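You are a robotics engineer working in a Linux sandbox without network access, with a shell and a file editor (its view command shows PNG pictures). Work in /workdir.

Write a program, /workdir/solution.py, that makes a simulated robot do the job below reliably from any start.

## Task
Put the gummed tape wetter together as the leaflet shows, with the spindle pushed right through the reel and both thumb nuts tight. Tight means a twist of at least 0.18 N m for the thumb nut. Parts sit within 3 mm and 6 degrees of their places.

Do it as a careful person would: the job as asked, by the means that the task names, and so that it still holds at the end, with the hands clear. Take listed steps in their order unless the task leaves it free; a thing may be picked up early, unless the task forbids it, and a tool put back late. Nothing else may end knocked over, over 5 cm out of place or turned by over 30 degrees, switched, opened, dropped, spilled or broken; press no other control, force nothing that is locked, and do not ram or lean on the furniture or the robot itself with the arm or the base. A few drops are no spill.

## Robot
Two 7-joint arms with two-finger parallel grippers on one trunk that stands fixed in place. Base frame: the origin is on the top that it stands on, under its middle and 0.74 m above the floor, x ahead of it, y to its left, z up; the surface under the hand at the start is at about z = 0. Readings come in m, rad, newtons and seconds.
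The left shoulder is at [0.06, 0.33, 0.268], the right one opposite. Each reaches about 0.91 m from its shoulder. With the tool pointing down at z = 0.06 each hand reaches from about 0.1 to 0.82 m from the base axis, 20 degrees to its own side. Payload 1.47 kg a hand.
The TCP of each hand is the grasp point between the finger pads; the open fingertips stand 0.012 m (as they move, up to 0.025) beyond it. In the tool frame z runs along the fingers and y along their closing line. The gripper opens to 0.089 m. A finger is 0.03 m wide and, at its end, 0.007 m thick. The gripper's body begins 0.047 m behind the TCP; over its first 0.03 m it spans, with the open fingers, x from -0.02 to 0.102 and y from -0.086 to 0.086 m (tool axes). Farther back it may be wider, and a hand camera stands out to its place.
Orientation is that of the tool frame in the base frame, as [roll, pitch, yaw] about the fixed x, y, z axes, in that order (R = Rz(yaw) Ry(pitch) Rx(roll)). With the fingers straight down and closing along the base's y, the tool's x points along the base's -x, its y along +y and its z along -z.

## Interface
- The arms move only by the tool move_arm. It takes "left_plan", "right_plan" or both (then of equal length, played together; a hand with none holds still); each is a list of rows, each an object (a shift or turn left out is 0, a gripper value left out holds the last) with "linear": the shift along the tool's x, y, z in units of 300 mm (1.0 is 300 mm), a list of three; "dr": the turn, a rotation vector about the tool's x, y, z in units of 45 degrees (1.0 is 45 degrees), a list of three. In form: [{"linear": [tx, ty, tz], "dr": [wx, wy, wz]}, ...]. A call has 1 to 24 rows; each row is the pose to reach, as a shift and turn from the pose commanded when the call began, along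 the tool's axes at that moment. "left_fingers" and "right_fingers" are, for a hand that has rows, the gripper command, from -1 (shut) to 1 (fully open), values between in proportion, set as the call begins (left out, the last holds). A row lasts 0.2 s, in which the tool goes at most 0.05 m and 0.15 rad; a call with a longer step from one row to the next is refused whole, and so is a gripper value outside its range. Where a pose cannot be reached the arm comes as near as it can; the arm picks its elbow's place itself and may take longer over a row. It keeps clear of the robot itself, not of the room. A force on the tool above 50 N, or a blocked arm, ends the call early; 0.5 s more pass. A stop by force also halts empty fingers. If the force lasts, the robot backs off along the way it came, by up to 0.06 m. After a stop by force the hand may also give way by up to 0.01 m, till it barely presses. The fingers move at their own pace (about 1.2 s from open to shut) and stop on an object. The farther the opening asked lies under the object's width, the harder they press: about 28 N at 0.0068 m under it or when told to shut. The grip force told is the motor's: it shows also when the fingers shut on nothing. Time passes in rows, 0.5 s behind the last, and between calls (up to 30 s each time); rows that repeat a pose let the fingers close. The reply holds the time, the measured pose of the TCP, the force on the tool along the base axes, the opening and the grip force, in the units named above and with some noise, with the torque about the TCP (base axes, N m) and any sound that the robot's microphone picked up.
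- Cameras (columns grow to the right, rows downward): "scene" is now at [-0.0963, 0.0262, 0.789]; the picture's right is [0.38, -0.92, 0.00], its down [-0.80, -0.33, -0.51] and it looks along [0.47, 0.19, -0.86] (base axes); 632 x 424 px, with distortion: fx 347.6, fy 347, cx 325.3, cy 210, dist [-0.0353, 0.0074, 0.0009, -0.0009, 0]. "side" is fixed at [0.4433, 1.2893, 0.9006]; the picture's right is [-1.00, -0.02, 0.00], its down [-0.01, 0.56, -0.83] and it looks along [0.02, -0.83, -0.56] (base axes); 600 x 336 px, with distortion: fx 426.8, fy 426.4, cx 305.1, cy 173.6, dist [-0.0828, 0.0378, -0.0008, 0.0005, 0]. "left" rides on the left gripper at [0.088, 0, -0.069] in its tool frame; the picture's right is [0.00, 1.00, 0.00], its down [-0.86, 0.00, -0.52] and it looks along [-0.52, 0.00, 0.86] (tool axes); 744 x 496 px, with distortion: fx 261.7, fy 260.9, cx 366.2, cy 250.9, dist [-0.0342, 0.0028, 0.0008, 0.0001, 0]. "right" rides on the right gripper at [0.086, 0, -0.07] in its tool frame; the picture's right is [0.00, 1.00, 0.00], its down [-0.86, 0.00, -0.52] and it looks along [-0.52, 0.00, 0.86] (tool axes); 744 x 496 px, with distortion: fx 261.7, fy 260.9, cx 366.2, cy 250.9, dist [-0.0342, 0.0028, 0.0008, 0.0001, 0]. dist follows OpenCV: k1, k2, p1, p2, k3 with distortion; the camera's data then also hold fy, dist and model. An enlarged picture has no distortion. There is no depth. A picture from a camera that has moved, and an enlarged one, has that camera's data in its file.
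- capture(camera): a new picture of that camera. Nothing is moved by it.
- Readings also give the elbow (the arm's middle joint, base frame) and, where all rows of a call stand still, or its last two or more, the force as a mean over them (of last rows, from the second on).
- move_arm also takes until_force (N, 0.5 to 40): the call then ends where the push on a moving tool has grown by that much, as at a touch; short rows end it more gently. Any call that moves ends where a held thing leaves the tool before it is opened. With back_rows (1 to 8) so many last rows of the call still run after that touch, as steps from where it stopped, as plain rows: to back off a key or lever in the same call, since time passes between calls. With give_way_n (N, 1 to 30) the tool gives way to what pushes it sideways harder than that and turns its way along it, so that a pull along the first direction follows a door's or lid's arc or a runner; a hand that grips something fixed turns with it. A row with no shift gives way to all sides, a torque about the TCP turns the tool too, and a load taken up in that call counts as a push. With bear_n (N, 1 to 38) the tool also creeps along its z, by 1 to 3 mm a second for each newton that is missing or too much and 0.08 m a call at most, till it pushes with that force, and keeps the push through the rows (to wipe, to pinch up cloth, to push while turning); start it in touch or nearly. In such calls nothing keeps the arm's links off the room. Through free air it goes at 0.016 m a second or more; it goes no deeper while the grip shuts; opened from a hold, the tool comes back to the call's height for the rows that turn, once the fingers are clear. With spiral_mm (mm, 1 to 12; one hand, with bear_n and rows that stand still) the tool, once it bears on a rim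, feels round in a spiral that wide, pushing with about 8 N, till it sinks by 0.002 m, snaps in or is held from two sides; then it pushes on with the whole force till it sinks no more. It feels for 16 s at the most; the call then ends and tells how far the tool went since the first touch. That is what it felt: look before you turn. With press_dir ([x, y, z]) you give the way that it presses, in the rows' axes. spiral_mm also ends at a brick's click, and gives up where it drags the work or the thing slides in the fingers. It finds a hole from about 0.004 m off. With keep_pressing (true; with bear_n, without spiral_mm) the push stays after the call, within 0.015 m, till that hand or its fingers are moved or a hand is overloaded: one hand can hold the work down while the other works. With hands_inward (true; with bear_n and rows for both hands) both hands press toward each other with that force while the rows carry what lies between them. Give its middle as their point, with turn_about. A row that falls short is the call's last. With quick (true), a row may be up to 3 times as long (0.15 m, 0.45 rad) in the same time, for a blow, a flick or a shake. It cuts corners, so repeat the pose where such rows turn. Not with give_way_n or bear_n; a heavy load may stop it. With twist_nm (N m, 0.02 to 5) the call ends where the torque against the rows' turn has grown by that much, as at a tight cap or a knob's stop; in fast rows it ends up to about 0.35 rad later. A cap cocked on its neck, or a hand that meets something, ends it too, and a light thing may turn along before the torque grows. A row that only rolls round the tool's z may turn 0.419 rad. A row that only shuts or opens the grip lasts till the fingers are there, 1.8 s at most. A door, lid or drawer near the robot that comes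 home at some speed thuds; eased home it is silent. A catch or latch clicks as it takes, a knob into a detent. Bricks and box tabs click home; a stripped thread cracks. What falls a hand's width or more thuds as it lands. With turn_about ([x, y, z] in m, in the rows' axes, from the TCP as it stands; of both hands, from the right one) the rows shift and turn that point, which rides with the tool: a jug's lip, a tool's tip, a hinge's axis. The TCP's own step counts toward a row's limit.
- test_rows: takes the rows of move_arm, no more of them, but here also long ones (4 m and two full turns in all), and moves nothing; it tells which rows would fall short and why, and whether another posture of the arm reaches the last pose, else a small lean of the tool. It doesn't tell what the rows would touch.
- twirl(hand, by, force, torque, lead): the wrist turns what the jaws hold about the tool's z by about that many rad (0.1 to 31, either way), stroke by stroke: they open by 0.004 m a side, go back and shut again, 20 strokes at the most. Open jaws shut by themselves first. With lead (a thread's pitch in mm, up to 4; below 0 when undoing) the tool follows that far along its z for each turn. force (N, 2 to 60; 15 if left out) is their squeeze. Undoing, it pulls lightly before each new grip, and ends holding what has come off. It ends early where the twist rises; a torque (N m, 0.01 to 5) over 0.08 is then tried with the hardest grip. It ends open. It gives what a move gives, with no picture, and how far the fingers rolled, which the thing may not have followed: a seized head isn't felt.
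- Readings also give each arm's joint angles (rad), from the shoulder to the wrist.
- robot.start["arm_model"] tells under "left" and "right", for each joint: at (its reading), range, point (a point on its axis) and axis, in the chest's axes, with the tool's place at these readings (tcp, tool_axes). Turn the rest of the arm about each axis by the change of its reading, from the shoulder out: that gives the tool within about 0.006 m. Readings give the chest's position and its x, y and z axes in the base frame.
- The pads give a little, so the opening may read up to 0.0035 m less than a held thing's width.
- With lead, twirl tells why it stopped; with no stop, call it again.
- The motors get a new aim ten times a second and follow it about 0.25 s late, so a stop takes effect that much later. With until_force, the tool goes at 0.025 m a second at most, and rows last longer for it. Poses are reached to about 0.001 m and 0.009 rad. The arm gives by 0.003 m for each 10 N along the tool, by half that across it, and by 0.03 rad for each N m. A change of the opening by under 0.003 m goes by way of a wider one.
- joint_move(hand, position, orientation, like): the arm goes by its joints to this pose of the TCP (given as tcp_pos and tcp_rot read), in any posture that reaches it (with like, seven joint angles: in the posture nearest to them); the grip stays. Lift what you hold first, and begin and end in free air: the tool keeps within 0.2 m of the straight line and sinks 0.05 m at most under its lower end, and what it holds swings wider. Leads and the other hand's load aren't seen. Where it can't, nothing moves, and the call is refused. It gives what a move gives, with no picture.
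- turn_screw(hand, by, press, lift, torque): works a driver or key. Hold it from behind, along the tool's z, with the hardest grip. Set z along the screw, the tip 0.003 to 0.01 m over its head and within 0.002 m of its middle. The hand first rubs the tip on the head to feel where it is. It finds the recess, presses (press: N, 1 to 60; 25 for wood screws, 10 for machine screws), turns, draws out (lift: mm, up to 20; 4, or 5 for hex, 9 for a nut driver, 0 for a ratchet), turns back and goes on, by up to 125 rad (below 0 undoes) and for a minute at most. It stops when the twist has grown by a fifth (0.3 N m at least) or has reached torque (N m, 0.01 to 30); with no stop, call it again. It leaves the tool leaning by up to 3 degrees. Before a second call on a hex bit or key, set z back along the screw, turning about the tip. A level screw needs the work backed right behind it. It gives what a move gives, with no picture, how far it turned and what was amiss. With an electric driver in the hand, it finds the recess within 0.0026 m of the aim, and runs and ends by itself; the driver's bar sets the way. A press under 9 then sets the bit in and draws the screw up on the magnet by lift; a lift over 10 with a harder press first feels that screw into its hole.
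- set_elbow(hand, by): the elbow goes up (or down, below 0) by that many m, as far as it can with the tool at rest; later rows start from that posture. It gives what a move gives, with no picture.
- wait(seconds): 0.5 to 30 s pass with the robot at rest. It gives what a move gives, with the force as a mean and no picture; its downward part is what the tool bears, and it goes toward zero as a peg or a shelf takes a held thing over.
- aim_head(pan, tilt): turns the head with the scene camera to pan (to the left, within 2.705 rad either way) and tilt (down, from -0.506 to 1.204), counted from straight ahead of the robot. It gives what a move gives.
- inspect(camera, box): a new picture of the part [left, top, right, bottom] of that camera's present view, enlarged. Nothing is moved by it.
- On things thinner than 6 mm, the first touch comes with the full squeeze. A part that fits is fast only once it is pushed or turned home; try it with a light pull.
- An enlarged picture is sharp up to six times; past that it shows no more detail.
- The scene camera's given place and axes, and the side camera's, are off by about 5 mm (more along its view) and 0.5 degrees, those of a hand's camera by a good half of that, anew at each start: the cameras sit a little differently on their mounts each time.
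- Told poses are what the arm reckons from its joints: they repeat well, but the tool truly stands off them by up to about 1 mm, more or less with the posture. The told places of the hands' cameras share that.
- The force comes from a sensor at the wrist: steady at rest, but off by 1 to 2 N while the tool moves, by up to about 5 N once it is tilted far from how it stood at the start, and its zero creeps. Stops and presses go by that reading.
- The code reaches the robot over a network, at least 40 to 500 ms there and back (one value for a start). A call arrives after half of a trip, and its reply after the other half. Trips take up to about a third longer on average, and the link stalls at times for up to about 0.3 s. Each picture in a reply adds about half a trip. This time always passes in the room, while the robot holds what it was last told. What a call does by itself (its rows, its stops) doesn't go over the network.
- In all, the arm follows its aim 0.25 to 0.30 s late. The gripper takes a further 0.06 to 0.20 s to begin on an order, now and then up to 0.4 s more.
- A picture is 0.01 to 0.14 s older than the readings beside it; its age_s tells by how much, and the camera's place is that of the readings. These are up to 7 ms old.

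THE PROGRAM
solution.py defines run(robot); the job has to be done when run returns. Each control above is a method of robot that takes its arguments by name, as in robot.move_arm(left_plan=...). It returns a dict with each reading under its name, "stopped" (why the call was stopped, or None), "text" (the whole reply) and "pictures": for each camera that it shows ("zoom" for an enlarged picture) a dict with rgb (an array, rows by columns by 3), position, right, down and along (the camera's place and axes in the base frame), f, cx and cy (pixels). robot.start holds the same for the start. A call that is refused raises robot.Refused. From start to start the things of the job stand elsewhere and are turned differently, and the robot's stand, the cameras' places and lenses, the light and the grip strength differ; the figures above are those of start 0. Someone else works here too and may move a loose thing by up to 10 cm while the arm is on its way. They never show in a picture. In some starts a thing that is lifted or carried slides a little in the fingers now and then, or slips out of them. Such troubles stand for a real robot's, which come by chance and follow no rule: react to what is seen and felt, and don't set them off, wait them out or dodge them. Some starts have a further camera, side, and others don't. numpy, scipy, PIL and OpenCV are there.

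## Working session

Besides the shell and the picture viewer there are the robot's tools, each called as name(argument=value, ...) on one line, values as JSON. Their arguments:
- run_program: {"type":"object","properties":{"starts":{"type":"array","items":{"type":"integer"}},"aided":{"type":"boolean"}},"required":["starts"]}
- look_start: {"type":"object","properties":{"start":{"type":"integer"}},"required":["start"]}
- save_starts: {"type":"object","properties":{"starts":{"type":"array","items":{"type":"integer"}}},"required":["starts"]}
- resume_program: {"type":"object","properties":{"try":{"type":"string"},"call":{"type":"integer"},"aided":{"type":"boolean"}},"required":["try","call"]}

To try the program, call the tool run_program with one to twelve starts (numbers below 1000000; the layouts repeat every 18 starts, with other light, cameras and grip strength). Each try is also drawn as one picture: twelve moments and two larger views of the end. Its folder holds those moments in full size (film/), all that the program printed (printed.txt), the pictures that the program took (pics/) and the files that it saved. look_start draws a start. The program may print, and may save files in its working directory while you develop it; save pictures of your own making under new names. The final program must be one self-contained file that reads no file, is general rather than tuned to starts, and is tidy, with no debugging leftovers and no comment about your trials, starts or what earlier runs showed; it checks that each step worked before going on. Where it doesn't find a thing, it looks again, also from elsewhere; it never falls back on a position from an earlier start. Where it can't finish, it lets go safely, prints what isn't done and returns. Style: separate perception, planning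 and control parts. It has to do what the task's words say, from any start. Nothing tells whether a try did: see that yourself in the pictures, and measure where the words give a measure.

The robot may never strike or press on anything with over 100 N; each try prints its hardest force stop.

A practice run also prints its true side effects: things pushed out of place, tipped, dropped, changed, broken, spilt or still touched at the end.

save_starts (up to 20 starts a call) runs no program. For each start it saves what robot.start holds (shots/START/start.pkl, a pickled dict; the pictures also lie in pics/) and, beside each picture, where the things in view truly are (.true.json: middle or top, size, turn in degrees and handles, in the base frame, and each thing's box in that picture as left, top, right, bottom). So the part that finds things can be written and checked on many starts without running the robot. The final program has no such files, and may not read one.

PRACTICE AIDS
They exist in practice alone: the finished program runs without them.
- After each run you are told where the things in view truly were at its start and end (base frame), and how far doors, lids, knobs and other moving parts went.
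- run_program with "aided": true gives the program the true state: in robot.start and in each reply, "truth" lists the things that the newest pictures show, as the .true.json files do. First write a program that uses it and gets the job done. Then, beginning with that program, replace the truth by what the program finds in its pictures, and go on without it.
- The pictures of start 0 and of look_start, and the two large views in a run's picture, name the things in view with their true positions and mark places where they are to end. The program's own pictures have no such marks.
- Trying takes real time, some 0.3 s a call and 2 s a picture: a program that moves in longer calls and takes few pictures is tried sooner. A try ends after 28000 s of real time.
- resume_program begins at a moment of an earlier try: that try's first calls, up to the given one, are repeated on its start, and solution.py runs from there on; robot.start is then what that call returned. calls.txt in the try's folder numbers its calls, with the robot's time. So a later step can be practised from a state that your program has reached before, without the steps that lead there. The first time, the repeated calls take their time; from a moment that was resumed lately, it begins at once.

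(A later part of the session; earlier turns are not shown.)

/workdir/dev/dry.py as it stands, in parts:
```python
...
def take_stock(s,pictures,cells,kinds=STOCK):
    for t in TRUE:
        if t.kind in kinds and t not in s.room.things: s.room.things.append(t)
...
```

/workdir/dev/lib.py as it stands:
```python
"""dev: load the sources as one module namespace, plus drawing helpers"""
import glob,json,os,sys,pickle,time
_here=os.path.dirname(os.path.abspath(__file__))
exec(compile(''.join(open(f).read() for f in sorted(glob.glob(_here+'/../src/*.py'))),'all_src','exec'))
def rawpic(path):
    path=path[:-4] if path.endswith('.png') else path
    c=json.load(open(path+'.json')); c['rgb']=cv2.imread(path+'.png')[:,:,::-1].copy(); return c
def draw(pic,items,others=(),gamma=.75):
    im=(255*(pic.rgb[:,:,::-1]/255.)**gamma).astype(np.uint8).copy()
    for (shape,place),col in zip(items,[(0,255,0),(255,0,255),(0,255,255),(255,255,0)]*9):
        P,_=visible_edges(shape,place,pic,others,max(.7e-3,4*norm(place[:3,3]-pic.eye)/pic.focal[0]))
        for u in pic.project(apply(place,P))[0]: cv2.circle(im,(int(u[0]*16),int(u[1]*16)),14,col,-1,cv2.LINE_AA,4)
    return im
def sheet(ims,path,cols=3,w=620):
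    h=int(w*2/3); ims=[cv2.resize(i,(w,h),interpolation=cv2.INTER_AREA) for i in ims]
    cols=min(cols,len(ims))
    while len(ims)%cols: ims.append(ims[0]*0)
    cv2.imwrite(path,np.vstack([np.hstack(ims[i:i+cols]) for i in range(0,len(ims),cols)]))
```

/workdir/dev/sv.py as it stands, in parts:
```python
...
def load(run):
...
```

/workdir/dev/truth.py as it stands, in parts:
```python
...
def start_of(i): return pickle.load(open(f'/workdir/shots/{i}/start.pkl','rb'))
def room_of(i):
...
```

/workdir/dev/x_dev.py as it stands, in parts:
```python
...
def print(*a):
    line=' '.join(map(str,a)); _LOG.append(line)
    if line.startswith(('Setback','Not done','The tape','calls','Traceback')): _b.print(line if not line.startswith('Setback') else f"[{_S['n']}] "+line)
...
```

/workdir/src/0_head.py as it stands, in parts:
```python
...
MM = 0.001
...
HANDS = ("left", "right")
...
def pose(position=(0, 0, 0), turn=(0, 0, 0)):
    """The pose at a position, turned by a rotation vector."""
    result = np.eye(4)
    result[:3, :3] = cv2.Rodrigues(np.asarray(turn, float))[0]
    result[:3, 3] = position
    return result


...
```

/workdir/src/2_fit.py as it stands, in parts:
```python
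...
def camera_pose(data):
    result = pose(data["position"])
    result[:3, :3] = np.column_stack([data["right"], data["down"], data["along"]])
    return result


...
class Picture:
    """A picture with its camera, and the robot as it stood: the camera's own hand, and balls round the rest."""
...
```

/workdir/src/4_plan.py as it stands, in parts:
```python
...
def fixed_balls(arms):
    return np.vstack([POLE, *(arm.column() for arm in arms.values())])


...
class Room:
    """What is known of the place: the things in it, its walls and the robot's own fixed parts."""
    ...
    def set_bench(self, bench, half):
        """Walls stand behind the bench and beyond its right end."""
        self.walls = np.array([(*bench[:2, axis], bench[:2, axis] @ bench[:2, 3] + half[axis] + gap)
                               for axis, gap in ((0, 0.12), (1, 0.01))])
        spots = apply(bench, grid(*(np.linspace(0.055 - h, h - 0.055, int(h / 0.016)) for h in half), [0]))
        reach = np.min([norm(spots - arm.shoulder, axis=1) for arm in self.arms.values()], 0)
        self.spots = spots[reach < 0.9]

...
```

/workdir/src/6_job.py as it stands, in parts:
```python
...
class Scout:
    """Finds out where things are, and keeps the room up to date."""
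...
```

run_program(starts=[55,57,60,45,46,47,48,49,50,51,52,53])

```text
start 55: the program ran to its end; ended at 875 s after 489 calls; force stops 0; side effects: none; picture: runs/021_start55/film.png
truly, at the start (base frame, m): tape wetter frame middle [0.32, 0.225, 0.048], turned 134.0 degrees; gummed tape reel middle [0.56, 0.356, 0.068], turned -141.0 degrees; reel spindle middle [0.394, 0.46, 0.013], turned 127.0 degrees; water trough middle [0.325, 0.393, 0.011], turned -55.0 degrees; wetting roller middle [0.159, 0.195, 0.02], turned -35.0 degrees; guide roller middle [0.231, -0.043, 0.031], turned -139.0 degrees; pressure roller middle [0.034, -0.178, 0.012], turned -121.0 degrees; guide roller middle [0.145, -0.119, 0.031], turned -139.0 degrees; tear bar middle [0.252, 0.112, 0.005], turned -12.0 degrees; thumb nut middle [0.048, 0.113, 0.008], turned -31.0 degrees; thumb nut middle [0.123, -0.023, 0.008], turned 171.0 degrees; leaflet middle [0.567, 0.018, 0.133], turned -139.0 degrees; roller rack middle [0.215, -0.058, 0.018], turned -139.0 degrees; reel holder middle [0.54, 0.34, 0.02], turned -141.0 degrees
truly, at the end (base frame, m): tape wetter frame middle [0.32, 0.225, 0.048], turned 134.0 degrees; gummed tape reel middle [0.394, 0.144, 0.074], turned 134.0 degrees; reel spindle middle [0.409, 0.158, 0.074], turned -46.0 degrees; water trough middle [0.292, 0.253, 0.023], turned -46.0 degrees; wetting roller middle [0.292, 0.253, 0.042], turned 134.0 degrees; guide roller middle [0.327, 0.216, 0.06], turned -46.0 degrees; pressure roller middle [0.292, 0.254, 0.074], turned -46.0 degrees; guide roller middle [0.255, 0.291, 0.06], turned -46.0 degrees; tear bar middle [0.218, 0.331, 0.054], turned -45.0 degrees; thumb nut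 middle [0.24, 0.352, 0.066], turned -163.0 degrees; thumb nut middle [0.195, 0.309, 0.066], turned 29.0 degrees; reel holder middle [0.54, 0.34, 0.02], turned -141.0 degrees; leaflet middle [0.567, 0.018, 0.133], turned -139.0 degrees
[239] Setback: the tear bar is not where it was.
[285] Setback: joint_move was refused: it found no way there; nothing moved.
[286] Setback: joint_move was refused: it found no way there; nothing moved.
The tape wetter is together, and both thumb nuts are tight.
calls 489 cpu 134

start 57: the program ran to its end; ended at 761 s after 430 calls; force stops 0; side effects: none; picture: runs/021_start57/film.png
truly, at the start (base frame, m): tape wetter frame middle [0.317, -0.174, 0.048], turned -48.0 degrees; gummed tape reel middle [0.147, 0.115, 0.068], turned -33.0 degrees; reel spindle middle [0.061, -0.085, 0.013], turned -74.0 degrees; water trough middle [0.38, -0.057, 0.011], turned 32.0 degrees; wetting roller middle [0.685, -0.602, 0.02], turned -142.0 degrees; guide roller middle [0.559, -0.421, 0.031], turned -70.0 degrees; pressure roller middle [0.746, -0.425, 0.012], turned 98.0 degrees; guide roller middle [0.599, -0.529, 0.031], turned -70.0 degrees; tear bar middle [0.197, -0.211, 0.005], turned 30.0 degrees; thumb nut middle [0.334, -0.372, 0.008], turned 78.0 degrees; thumb nut middle [0.326, -0.448, 0.008], turned 30.0 degrees; leaflet middle [0.556, 0.023, 0.133], turned -47.0 degrees; reel holder middle [0.169, 0.101, 0.02], turned -33.0 degrees; roller rack middle [0.567, -0.441, 0.018], turned -70.0 degrees
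truly, at the end (base frame, m): tape wetter frame middle [0.317, -0.174, 0.048], turned -48.0 degrees; gummed tape reel middle [0.245, -0.091, 0.074], turned -48.0 degrees; reel spindle middle [0.23, -0.104, 0.074], turned -48.0 degrees; water trough middle [0.344, -0.204, 0.023], turned 132.0 degrees; wetting roller middle [0.344, -0.204, 0.042], turned -48.0 degrees; guide roller middle [0.378, -0.243, 0.06], turned -48.0 degrees; pressure roller middle [0.344, -0.203, 0.074], turned 132.0 degrees; guide roller middle [0.309, -0.164, 0.06], turned -48.0 degrees; tear bar middle [0.416, -0.283, 0.054], turned 132.0 degrees; thumb nut middle [0.439, -0.262, 0.066], turned 30.0 degrees; thumb nut middle [0.393, -0.304, 0.066], turned -45.0 degrees; roller rack middle [0.567, -0.441, 0.018], turned -70.0 degrees; leaflet middle [0.556, 0.023, 0.133], turned -47.0 degrees
The tape wetter is together, and both thumb nuts are tight.
calls 430 cpu 118

start 60: the program ran to its end; ended at 368 s after 148 calls; force stops 0; side effects: none; picture: runs/021_start60/film.png
truly, at the start (base frame, m): tape wetter frame middle [0.346, -0.218, 0.048], turned -37.0 degrees; gummed tape reel middle [0.147, 0.146, 0.068], turned -22.0 degrees; reel spindle middle [0.124, -0.015, 0.013], turned -105.0 degrees; water trough middle [0.157, -0.211, 0.011], turned -2.0 degrees; wetting roller middle [0.244, -0.43, 0.024], turned -77.0 degrees; guide roller middle [0.579, -0.395, 0.031], turned -45.0 degrees; pressure roller middle [0.735, -0.457, 0.012], turned 55.0 degrees; guide roller middle [0.66, -0.476, 0.031], turned -45.0 degrees; tear bar middle [0.204, -0.428, 0.005], turned 41.0 degrees; thumb nut middle [0.351, -0.486, 0.008], turned 153.0 degrees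; thumb nut middle [0.48, -0.432, 0.008], turned -122.0 degrees; leaflet middle [0.521, -0.082, 0.133], turned -38.0 degrees; roller rack middle [0.594, -0.41, 0.018], turned -45.0 degrees; reel holder middle [0.171, 0.137, 0.02], turned -22.0 degrees
truly, at the end (base frame, m): tape wetter frame middle [0.346, -0.218, 0.048], turned -37.0 degrees; gummed tape reel middle [0.259, -0.153, 0.072], turned 143.0 degrees; reel spindle middle [0.268, -0.555, 0.012], turned -5.0 degrees; water trough middle [0.157, -0.211, 0.011], turned -2.0 degrees; wetting roller middle [0.244, -0.43, 0.024], turned -77.0 degrees; guide roller middle [0.579, -0.395, 0.031], turned -45.0 degrees; pressure roller middle [0.735, -0.457, 0.012], turned 55.0 degrees; guide roller middle [0.66, -0.476, 0.031], turned -45.0 degrees; tear bar middle [0.204, -0.428, 0.005], turned 41.0 degrees; thumb nut middle [0.351, -0.486, 0.008], turned 153.0 degrees; thumb nut middle [0.48, -0.432, 0.008], turned -122.0 degrees; roller rack middle [0.594, -0.41, 0.018], turned -45.0 degrees; reel holder middle [0.171, 0.137, 0.02], turned -22.0 degrees
[89] Setback: the spindle cannot be set down there.
[89] Setback: the spindle cannot be fitted as it is held.
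[91] Setback: joint_move was refused: it found no way there; nothing moved.
[92] Setback: joint_move was refused: it found no way there; nothing moved.
[104] Setback: joint_move was refused: it found no way there; nothing moved.
[106] Setback: joint_move was refused: it found no way there; nothing moved.
[111] Setback: the spindle has to be found again.
[133] Setback: joint_move was refused: it found no way there; nothing moved.
[144] Setback: joint_move was refused: it found no way there; nothing moved.
[144] Setback: the spindle cannot be fitted as it is held.
Not done: spindle, trough, wetting roller, pressure roller, guide roller, guide roller, tear bar, thumb nut, thumb nut.
calls 148 cpu 143

start 45: the program did not end by itself; ended at 100 s after 55 calls; force stops 0; side effects: none; picture: runs/021_start45/film.png
truly, at the start (base frame, m): tape wetter frame middle [0.364, 0.123, 0.048], turned 43.0 degrees; gummed tape reel middle [0.714, 0.355, 0.068], turned -142.0 degrees; reel spindle middle [0.512, 0.359, 0.013], turned 63.0 degrees; water trough middle [0.534, 0.111, 0.011], turned -90.0 degrees; wetting roller middle [0.342, -0.103, 0.02], turned -119.0 degrees; guide roller middle [0.161, -0.122, 0.031], turned -157.0 degrees; pressure roller middle [0.222, 0.083, 0.012], turned 159.0 degrees; guide roller middle [0.055, -0.167, 0.031], turned -157.0 degrees; tear bar middle [0.186, 0.289, 0.005], turned -173.0 degrees; thumb nut middle [0.213, 0.197, 0.008], turned -26.0 degrees; thumb nut middle [0.148, 0.116, 0.008], turned -16.0 degrees; leaflet middle [0.602, -0.059, 0.133], turned -135.0 degrees
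truly, at the end (base frame, m): tape wetter frame middle [0.364, 0.123, 0.048], turned 43.0 degrees; gummed tape reel middle [0.714, 0.355, 0.068], turned -142.0 degrees; reel spindle middle [0.512, 0.359, 0.013], turned 63.0 degrees; water trough middle [0.534, 0.111, 0.011], turned -90.0 degrees; wetting roller middle [0.342, -0.103, 0.02], turned -119.0 degrees; guide roller middle [0.161, -0.122, 0.031], turned -157.0 degrees; pressure roller middle [0.222, 0.083, 0.012], turned 159.0 degrees; guide roller middle [0.055, -0.167, 0.031], turned -157.0 degrees; tear bar middle [0.186, 0.289, 0.005], turned -173.0 degrees; thumb nut middle [0.213, 0.197, 0.008], turned -26.0 degrees; thumb nut middle [0.148, 0.116, 0.008], turned -16.0 degrees; leaflet middle [0.602, -0.059, 0.133], turned -135.0 degrees; roller rack middle [0.141, -0.13, 0.018], turned -157.0 degrees; reel holder middle [0.693, 0.339, 0.02], turned -142.0 degrees

start 46: the program did not end by itself; ended at 118 s after 53 calls; force stops 0; side effects: none; picture: runs/021_start46/film.png
truly, at the start (base frame, m): tape wetter frame middle [0.43, 0.147, 0.048], turned -132.0 degrees; gummed tape reel middle [0.573, 0.484, 0.068], turned -100.0 degrees; reel spindle middle [0.673, 0.328, 0.013], turned 76.0 degrees; water trough middle [0.334, 0.383, 0.011], turned 99.0 degrees; wetting roller middle [0.263, -0.074, 0.02], turned 112.0 degrees; guide roller middle [0.171, -0.013, 0.031], turned -135.0 degrees; pressure roller middle [0.139, 0.136, 0.012], turned 35.0 degrees; guide roller middle [0.09, -0.094, 0.031], turned -135.0 degrees; tear bar middle [0.19, 0.197, 0.005], turned 139.0 degrees; thumb nut middle [0.254, 0.14, 0.008], turned -161.0 degrees; thumb nut middle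 [0.093, 0.059, 0.008], turned 53.0 degrees; leaflet middle [0.605, 0.028, 0.133], turned -134.0 degrees
truly, at the end (base frame, m): tape wetter frame middle [0.43, 0.147, 0.048], turned -132.0 degrees; gummed tape reel middle [0.573, 0.484, 0.068], turned -100.0 degrees; reel spindle middle [0.673, 0.328, 0.013], turned 76.0 degrees; water trough middle [0.334, 0.383, 0.011], turned 99.0 degrees; wetting roller middle [0.263, -0.074, 0.02], turned 112.0 degrees; guide roller middle [0.171, -0.013, 0.031], turned -135.0 degrees; pressure roller middle [0.139, 0.136, 0.012], turned 35.0 degrees; guide roller middle [0.09, -0.094, 0.031], turned -135.0 degrees; tear bar middle [0.19, 0.197, 0.005], turned 139.0 degrees; thumb nut middle [0.254, 0.14, 0.008], turned -161.0 degrees; thumb nut middle [0.093, 0.059, 0.008], turned 53.0 degrees; leaflet middle [0.605, 0.028, 0.133], turned -134.0 degrees; roller rack middle [0.156, -0.028, 0.018], turned -135.0 degrees; reel holder middle [0.568, 0.459, 0.02], turned -100.0 degrees

start 47: the program ran to its end; ended at 823 s after 487 calls; force stops 0; side effects: none; picture: runs/021_start47/film.png
truly, at the start (base frame, m): tape wetter frame middle [0.389, -0.196, 0.048], turned -42.0 degrees; gummed tape reel middle [0.191, 0.103, 0.068], turned -48.0 degrees; reel spindle middle [0.161, -0.147, 0.013], turned 122.0 degrees; water trough middle [0.46, -0.068, 0.011], turned 33.0 degrees; wetting roller middle [0.753, -0.563, 0.02], turned 104.0 degrees; guide roller middle [0.595, -0.427, 0.031], turned -56.0 degrees; pressure roller middle [0.752, -0.38, 0.012], turned -135.0 degrees; guide roller middle [0.66, -0.522, 0.031], turned -56.0 degrees; tear bar middle [0.262, -0.253, 0.005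], turned -54.0 degrees; thumb nut middle [0.273, -0.332, 0.008], turned -80.0 degrees; thumb nut middle [0.429, -0.464, 0.008], turned 108.0 degrees; leaflet middle [0.611, 0.018, 0.133], turned -46.0 degrees; reel holder middle [0.208, 0.083, 0.02], turned -48.0 degrees; roller rack middle [0.608, -0.445, 0.018], turned -56.0 degrees
truly, at the end (base frame, m): tape wetter frame middle [0.389, -0.196, 0.048], turned -42.0 degrees; gummed tape reel middle [0.308, -0.122, 0.074], turned -42.0 degrees; reel spindle middle [0.295, -0.136, 0.074], turned -42.0 degrees; water trough middle [0.42, -0.223, 0.023], turned 138.0 degrees; wetting roller middle [0.418, -0.223, 0.042], turned 138.0 degrees; guide roller middle [0.381, -0.188, 0.06], turned -42.0 degrees; pressure roller middle [0.42, -0.223, 0.074], turned -42.0 degrees; guide roller middle [0.458, -0.258, 0.06], turned -42.0 degrees; tear bar middle [0.5, -0.294, 0.054], turned 138.0 degrees; thumb nut middle [0.52, -0.271, 0.066], turned -180.0 degrees; thumb nut middle [0.478, -0.317, 0.066], turned 93.0 degrees; roller rack middle [0.609, -0.447, 0.018], turned -56.0 degrees; leaflet middle [0.611, 0.018, 0.133], turned -46.0 degrees
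The tape wetter is together, and both thumb nuts are tight.
calls 487 cpu 119

start 48: the program ran to its end; ended at 755 s after 447 calls; force stops 0; side effects: none; picture: runs/021_start48/film.png
truly, at the start (base frame, m): tape wetter frame middle [0.341, 0.167, 0.048], turned -44.0 degrees; gummed tape reel middle [0.642, 0.508, 0.068], turned -115.0 degrees; reel spindle middle [0.515, 0.171, 0.013], turned -92.0 degrees; water trough middle [0.465, 0.4, 0.011], turned 70.0 degrees; wetting roller middle [0.204, -0.142, 0.02], turned 69.0 degrees; guide roller middle [0.175, 0.002, 0.031], turned -133.0 degrees; pressure roller middle [0.109, 0.184, 0.012], turned -36.0 degrees; guide roller middle [0.097, -0.082, 0.031], turned -133.0 degrees; tear bar middle [0.28, -0.06, 0.005], turned 33.0 degrees; thumb nut middle [0.216, 0.139, 0.008], turned 55.0 degrees; thumb nut middle [0.131, 0.085, 0.008], turned -105.0 degrees; leaflet middle [0.579, -0.002, 0.133], turned -135.0 degrees; roller rack middle [0.16, -0.014, 0.018], turned -133.0 degrees; reel holder middle [0.631, 0.484, 0.02], turned -115.0 degrees
truly, at the end (base frame, m): tape wetter frame middle [0.341, 0.167, 0.048], turned -44.0 degrees; gummed tape reel middle [0.264, 0.245, 0.074], turned 136.0 degrees; reel spindle middle [0.25, 0.231, 0.074], turned -44.0 degrees; water trough middle [0.371, 0.139, 0.023], turned 136.0 degrees; wetting roller middle [0.37, 0.14, 0.042], turned 136.0 degrees; guide roller middle [0.333, 0.175, 0.06], turned -44.0 degrees; pressure roller middle [0.371, 0.14, 0.074], turned -44.0 degrees; guide roller middle [0.408, 0.104, 0.06], turned 136.0 degrees; tear bar middle [0.447, 0.065, 0.054], turned -44.0 degrees; thumb nut middle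 [0.425, 0.043, 0.066], turned -48.0 degrees; thumb nut middle [0.468, 0.087, 0.066], turned 94.0 degrees; leaflet middle [0.579, -0.002, 0.133], turned -135.0 degrees; reel holder middle [0.631, 0.484, 0.02], turned -115.0 degrees
The tape wetter is together, and both thumb nuts are tight.
calls 447 cpu 113

start 49: the program did not end by itself; ended at 107 s after 59 calls; force stops 0; side effects: none; picture: runs/021_start49/film.png
truly, at the start (base frame, m): tape wetter frame middle [0.443, 0.183, 0.048], turned -135.0 degrees; gummed tape reel middle [0.735, 0.396, 0.068], turned -105.0 degrees; reel spindle middle [0.664, 0.241, 0.013], turned -149.0 degrees; water trough middle [0.535, 0.435, 0.011], turned 10.0 degrees; wetting roller middle [0.156, 0.266, 0.02], turned 131.0 degrees; guide roller middle [0.201, 0.001, 0.031], turned -131.0 degrees; pressure roller middle [0.325, -0.066, 0.012], turned 160.0 degrees; guide roller middle [0.126, -0.085, 0.031], turned -131.0 degrees; tear bar middle [0.343, 0.264, 0.005], turned 26.0 degrees; thumb nut middle [0.237, 0.166, 0.008], turned -146.0 degrees; thumb nut middle [0.115, 0.117, 0.008], turned 39.0 degrees; leaflet middle [0.628, -0.034, 0.133], turned -135.0 degrees
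truly, at the end (base frame, m): tape wetter frame middle [0.443, 0.183, 0.048], turned -135.0 degrees; gummed tape reel middle [0.735, 0.396, 0.068], turned -105.0 degrees; reel spindle middle [0.664, 0.241, 0.013], turned -149.0 degrees; water trough middle [0.535, 0.435, 0.011], turned 10.0 degrees; wetting roller middle [0.156, 0.266, 0.02], turned 131.0 degrees; guide roller middle [0.201, 0.001, 0.031], turned -131.0 degrees; pressure roller middle [0.325, -0.066, 0.012], turned 160.0 degrees; guide roller middle [0.126, -0.085, 0.031], turned -131.0 degrees; tear bar middle [0.343, 0.264, 0.005], turned 26.0 degrees; thumb nut middle [0.237, 0.166, 0.008], turned -146.0 degrees; thumb nut middle [0.115, 0.117, 0.008], turned 39.0 degrees; leaflet middle [0.628, -0.034, 0.133], turned -135.0 degrees; roller rack middle [0.187, -0.015, 0.018], turned -131.0 degrees; reel holder middle [0.728, 0.371, 0.02], turned -105.0 degrees

start 50: the program ran to its end; ended at 1730 s after 779 calls; force stops 0; side effects: none; picture: runs/021_start50/film.png
truly, at the start (base frame, m): tape wetter frame middle [0.447, 0.113, 0.048], turned 34.0 degrees; gummed tape reel middle [0.696, 0.334, 0.068], turned -155.0 degrees; reel spindle middle [0.447, 0.415, 0.013], turned 71.0 degrees; water trough middle [0.271, 0.165, 0.011], turned -38.0 degrees; wetting roller middle [0.097, -0.036, 0.02], turned -49.0 degrees; guide roller middle [0.172, -0.084, 0.031], turned -130.0 degrees; pressure roller middle [0.287, -0.096, 0.012], turned -19.0 degrees; guide roller middle [0.099, -0.173, 0.031], turned -130.0 degrees; tear bar middle [0.307, 0.346, 0.005], turned 141.0 degrees; thumb nut middle [0.233, 0.08, 0.008], turned 75.0 degrees; thumb nut middle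 [0.186, 0.051, 0.008], turned -6.0 degrees; leaflet middle [0.574, -0.06, 0.133], turned -131.0 degrees; roller rack middle [0.158, -0.101, 0.018], turned -130.0 degrees
truly, at the end (base frame, m): tape wetter frame middle [0.447, 0.113, 0.048], turned 34.0 degrees; gummed tape reel middle [0.355, 0.052, 0.074], turned 34.0 degrees; reel spindle middle [0.366, 0.036, 0.075], turned -146.0 degrees; water trough middle [0.481, 0.135, 0.023], turned 35.0 degrees; wetting roller middle [0.097, -0.036, 0.02], turned -49.0 degrees; guide roller middle [0.172, -0.084, 0.031], turned -130.0 degrees; pressure roller middle [0.287, -0.096, 0.012], turned -19.0 degrees; guide roller middle [0.099, -0.173, 0.031], turned -130.0 degrees; tear bar middle [0.307, 0.346, 0.005], turned 141.0 degrees; thumb nut middle [0.233, 0.08, 0.008], turned 75.0 degrees; thumb nut middle [0.186, 0.051, 0.008], turned -6.0 degrees; leaflet middle [0.574, -0.06, 0.133], turned -131.0 degrees; roller rack middle [0.158, -0.101, 0.018], turned -130.0 degrees; taped trimmings bundle middle [0.255, -0.467, 0.016], turned -135.0 degrees
[108] Setback: the spindle is not where it was.
[165] Setback: the trough has slipped out of the fingers.
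[227] Setback: the trough was not found.
[291] Setback: the trough was not found.
[353] Setback: the trough was not found.
[416] Setback: the trough was not found.
[481] Setback: the trough was not found.
[543] Setback: the trough was not found.
[602] Setback: the trough was not found.
[659] Setback: the trough was not found.
[724] Setback: the trough was not found.
Not done: trough, wetting roller, pressure roller, guide roller, guide roller, tear bar, thumb nut, thumb nut.
calls 779 cpu 304

start 51: the program ran to its end; ended at 724 s after 446 calls; force stops 0; side effects: none; picture: runs/021_start51/film.png
truly, at the start (base frame, m): tape wetter frame middle [0.411, 0.223, 0.048], turned -131.0 degrees; gummed tape reel middle [0.734, 0.403, 0.068], turned -146.0 degrees; reel spindle middle [0.699, 0.255, 0.013], turned 64.0 degrees; water trough middle [0.535, 0.456, 0.011], turned 66.0 degrees; wetting roller middle [0.221, 0.279, 0.02], turned 6.0 degrees; guide roller middle [0.299, -0.06, 0.031], turned -132.0 degrees; pressure roller middle [0.054, -0.173, 0.012], turned -7.0 degrees; guide roller middle [0.223, -0.146, 0.031], turned -132.0 degrees; tear bar middle [0.349, 0.393, 0.005], turned -175.0 degrees; thumb nut middle [0.142, 0.157, 0.008], turned 164.0 degrees; thumb nut middle [0.163, -0.008, 0.008], turned 153.0 degrees; leaflet middle [0.593, 0.001, 0.133], turned -135.0 degrees; roller rack middle [0.285, -0.076, 0.018], turned -132.0 degrees
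truly, at the end (base frame, m): tape wetter frame middle [0.411, 0.223, 0.048], turned -131.0 degrees; gummed tape reel middle [0.484, 0.305, 0.074], turned -131.0 degrees; reel spindle middle [0.469, 0.318, 0.074], turned 49.0 degrees; water trough middle [0.385, 0.192, 0.023], turned 49.0 degrees; wetting roller middle [0.384, 0.192, 0.042], turned -131.0 degrees; guide roller middle [0.419, 0.232, 0.06], turned -131.0 degrees; pressure roller middle [0.385, 0.193, 0.074], turned -131.0 degrees; guide roller middle [0.351, 0.153, 0.06], turned -131.0 degrees; tear bar middle [0.316, 0.111, 0.054], turned 49.0 degrees; thumb nut middle [0.291, 0.132, 0.066], turned -81.0 degrees; thumb nut middle [0.338, 0.091, 0.066], turned -93.0 degrees; leaflet middle [0.593, 0.001, 0.133], turned -135.0 degrees; roller rack middle [0.284, -0.077, 0.018], turned -132.0 degrees
[81] Setback: the spindle is not where it was.
The tape wetter is together, and both thumb nuts are tight.
calls 446 cpu 124

start 52: the program did not end by itself; ended at 87 s after 51 calls; force stops 0; side effects: none; picture: runs/021_start52/film.png
truly, at the start (base frame, m): tape wetter frame middle [0.408, 0.142, 0.048], turned -136.0 degrees; gummed tape reel middle [0.731, 0.324, 0.068], turned -109.0 degrees; reel spindle middle [0.617, 0.357, 0.013], turned 136.0 degrees; water trough middle [0.377, 0.334, 0.011], turned 128.0 degrees; wetting roller middle [0.172, -0.255, 0.02], turned 7.0 degrees; guide roller middle [0.351, -0.085, 0.031], turned -133.0 degrees; pressure roller middle [0.218, 0.13, 0.012], turned -15.0 degrees; guide roller middle [0.272, -0.169, 0.031], turned -133.0 degrees; tear bar middle [0.283, 0.191, 0.005], turned -116.0 degrees; thumb nut middle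 [0.182, 0.294, 0.008], turned 6.0 degrees; thumb nut middle [0.162, 0.046, 0.008], turned -174.0 degrees; leaflet middle [0.593, -0.07, 0.133], turned -135.0 degrees; roller rack middle [0.336, -0.1, 0.018], turned -133.0 degrees
truly, at the end (base frame, m): tape wetter frame middle [0.408, 0.142, 0.048], turned -136.0 degrees; gummed tape reel middle [0.731, 0.324, 0.068], turned -109.0 degrees; reel spindle middle [0.617, 0.357, 0.013], turned 136.0 degrees; water trough middle [0.377, 0.334, 0.011], turned 128.0 degrees; wetting roller middle [0.172, -0.255, 0.02], turned 7.0 degrees; guide roller middle [0.351, -0.085, 0.031], turned -133.0 degrees; pressure roller middle [0.218, 0.13, 0.012], turned -15.0 degrees; guide roller middle [0.272, -0.169, 0.031], turned -133.0 degrees; tear bar middle [0.283, 0.191, 0.005], turned -116.0 degrees; thumb nut middle [0.182, 0.294, 0.008], turned 6.0 degrees; thumb nut middle [0.162, 0.046, 0.008], turned -174.0 degrees; leaflet middle [0.593, -0.07, 0.133], turned -135.0 degrees; roller rack middle [0.336, -0.1, 0.018], turned -133.0 degrees; reel holder middle [0.723, 0.3, 0.02], turned -109.0 degrees

start 53: the program ran to its end; ended at 700 s after 430 calls; force stops 0; side effects: none; picture: runs/021_start53/film.png
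truly, at the start (base frame, m): tape wetter frame middle [0.265, 0.09, 0.048], turned 167.0 degrees; gummed tape reel middle [0.41, 0.336, 0.068], turned -71.0 degrees; reel spindle middle [0.495, 0.303, 0.016], turned 101.0 degrees; water trough middle [0.251, 0.279, 0.011], turned 107.0 degrees; wetting roller middle [0.489, -0.248, 0.02], turned 67.0 degrees; guide roller middle [0.389, -0.343, 0.031], turned -88.0 degrees; pressure roller middle [0.5, -0.126, 0.012], turned -170.0 degrees; guide roller middle [0.393, -0.458, 0.031], turned -88.0 degrees; tear bar middle [0.304, -0.093, 0.005], turned 169.0 degrees; thumb nut middle [0.177, -0.173, 0.008], turned 108.0 degrees; thumb nut middle [0.342, -0.2, 0.008], turned -68.0 degrees; roller rack middle [0.39, -0.364, 0.018], turned -88.0 degrees; leaflet middle [0.662, -0.022, 0.133], turned -92.0 degrees; reel holder middle [0.418, 0.311, 0.02], turned -71.0 degrees
truly, at the end (base frame, m): tape wetter frame middle [0.265, 0.09, 0.048], turned 167.0 degrees; gummed tape reel middle [0.372, 0.064, 0.074], turned 167.0 degrees; reel spindle middle [0.376, 0.083, 0.074], turned 167.0 degrees; water trough middle [0.227, 0.099, 0.023], turned 167.0 degrees; wetting roller middle [0.226, 0.099, 0.042], turned 167.0 degrees; guide roller middle [0.277, 0.087, 0.06], turned -13.0 degrees; pressure roller middle [0.227, 0.098, 0.074], turned 167.0 degrees; guide roller middle [0.175, 0.109, 0.06], turned -13.0 degrees; tear bar middle [0.122, 0.122, 0.054], turned 166.0 degrees; thumb nut middle [0.115, 0.091, 0.066], turned -142.0 degrees; thumb nut middle [0.128, 0.152, 0.066], turned -170.0 degrees; roller rack middle [0.39, -0.364, 0.018], turned -88.0 degrees; taped trimmings bundle middle [0.71, -0.55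, 0.016], turned -90.0 degrees; reel holder middle [0.418, 0.311, 0.02], turned -71.0 degrees; leaflet middle [0.662, -0.022, 0.133], turned -92.0 degrees
[242] Setback (felt in): tear bar -1.0
The tape wetter is together, and both thumb nuts are tight.
calls 430 cpu 103
```

```bash
cd /workdir; for s in 45 46 49 52; do ls runs/021_start$s | tr '\n' ' '; echo; cat runs/021_start$s/printed.txt; tail -3 runs/021_start$s/calls.txt; done; free -m; cat /sys/fs/cgroup/memory.events 2>/dev/null; cat /sys/fs/cgroup/memory.max /sys/fs/cgroup/memory.peak 2>/dev/null; dmesg 2>/dev/null | tail -5; ps aux --sort=-rss | head -5 | cut -c1-200
```

```text
calls.txt film film.png fit001.jpg fit002.jpg pics printed.txt solution.py stock1.pkl 
53 93.1 s capture
54 99.4 s joint_move
55 99.5 s capture
calls.txt film film.png fit001.jpg fit002.jpg pics printed.txt solution.py stock1.pkl 
51 113.4 s capture
52 117.1 s joint_move
53 117.5 s capture
calls.txt film film.png fit001.jpg fit002.jpg pics printed.txt solution.py stock1.pkl 
57 103.4 s capture
58 106.9 s joint_move
59 107.1 s capture
calls.txt film film.png fit001.jpg fit002.jpg pics printed.txt solution.py stock1.pkl 
49 83.5 s capture
50 87.0 s joint_move
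51 87.1 s capture
               total        used        free      shared  buff/cache   available
Mem:            3984         347        3542          13         320        3636
Swap:              0           0           0
USER       PID %CPU %MEM    VSZ   RSS TTY      STAT START   TIME COMMAND
root         1  0.2  0.3  65976 13696 ?        S<Ll 09:44   1:14 /process_api --firecracker-init --addr 0.0.0.0:2024 --max-ws-buffer-size 32768 --block-local-connections --log-vsock-port 5002 --contro
agent     5474  0.0  0.1   7112  4216 ?        R    18:00   0:00 ps aux --sort=-rss
agent     5476  0.0  0.0   7696  3364 ?        S    18:00   0:00 cut -c1-200
```

```bash
cd /workdir/dev; cat > replay.py <<'EOF'
"""replay the survey's stock taking from a run's pictures: python replay.py run_dir"""
from truth import *
import resource
def pics_of(run,upto):
    s=start_of(0); arms=room_of(0).arms; out=[]
    for f in sorted(glob.glob(run+'/pics/*.json')):
        n,cam=os.path.basename(f)[:-5].split('_')
        if cam in HANDS and 0<int(n)<=upto:
            d=rawpic(f[:-5]); c=camera_pose(d)
            T0=pose(s[cam+'_tcp_pos'],Rotation.from_euler('xyz',s[cam+'_tcp_rot']).as_rotvec())
            tool=c@inv(camera_pose(s['pictures'][cam]))@T0
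            out.append(Picture(d,cam,fixed_balls(arms),tool,.089))
    return out
if __name__=='__main__':
    run=sys.argv[1]; n=int(run.split('start')[-1])%18
    pics=pics_of(run,int(sys.argv[2])); print(len(pics))
    room=Room(room_of(0).arms); B=pickle.load(open('benches.pkl','rb')); room.set_bench(*B[n])
    class P: pass
    p=P(); p.body=None; p.room=room; p.load=None
    t=time.time(); Scout(p).take_stock(pics,room.spots)
    print([(t.kind.name,(t.place[:3,3]/MM).round().astype(int).tolist()) for t in room.things])
    print(round(time.time()-t),'s', resource.getrusage(0).ru_maxrss//1024,'MB')
EOF
python -c "
import pickle;print(sorted(pickle.load(open('benches.pkl','rb'))))"
OMP_NUM_THREADS=1 python replay.py ../runs/021_start45 55; echo "import resource;builtins.print(resource.getrusage(0).ru_maxrss//1024,'MB')" >> dry.py; OMP_NUM_THREADS=1 python dry.py 9
```

```text
[0, 1, 2, 3, 4, 5, 6, 7, 8, 9, 10, 11, 12, 13, 15, 17]
16
[('frame', [363, 124, 0]), ('leaflet', [600, -60, 0]), ('reel holder', [693, 339, 0]), ('roller rack', [143, -130, 2]), ('bundle', [255, -469, -2]), ('reel', [714, 355, 68]), ('trough', [534, 111, 11]), ('spindle', [511, 359, 11]), ('tear bar', [185, 289, 5]), ('wetting roller', [339, -105, 17]), ('pressure roller', [222, 83, 12]), ('guide roller', [57, -166, 32]), ('guide roller', [164, -121, 33]), ('thumb nut', [149, 117, 8]), ('thumb nut', [212, 197, 8])]
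22 s 643 MB
    The tape wetter is together, and both thumb nuts are tight.
9 {'swings': 85, 'span': 31.45, 'carry': 7.17, 'high': 0.25, 'pics': 24, 'explore': [], 'strokes': [[-1.3, 1.1], [-1.4, 1.0]]} cpu 58
340 MB
```

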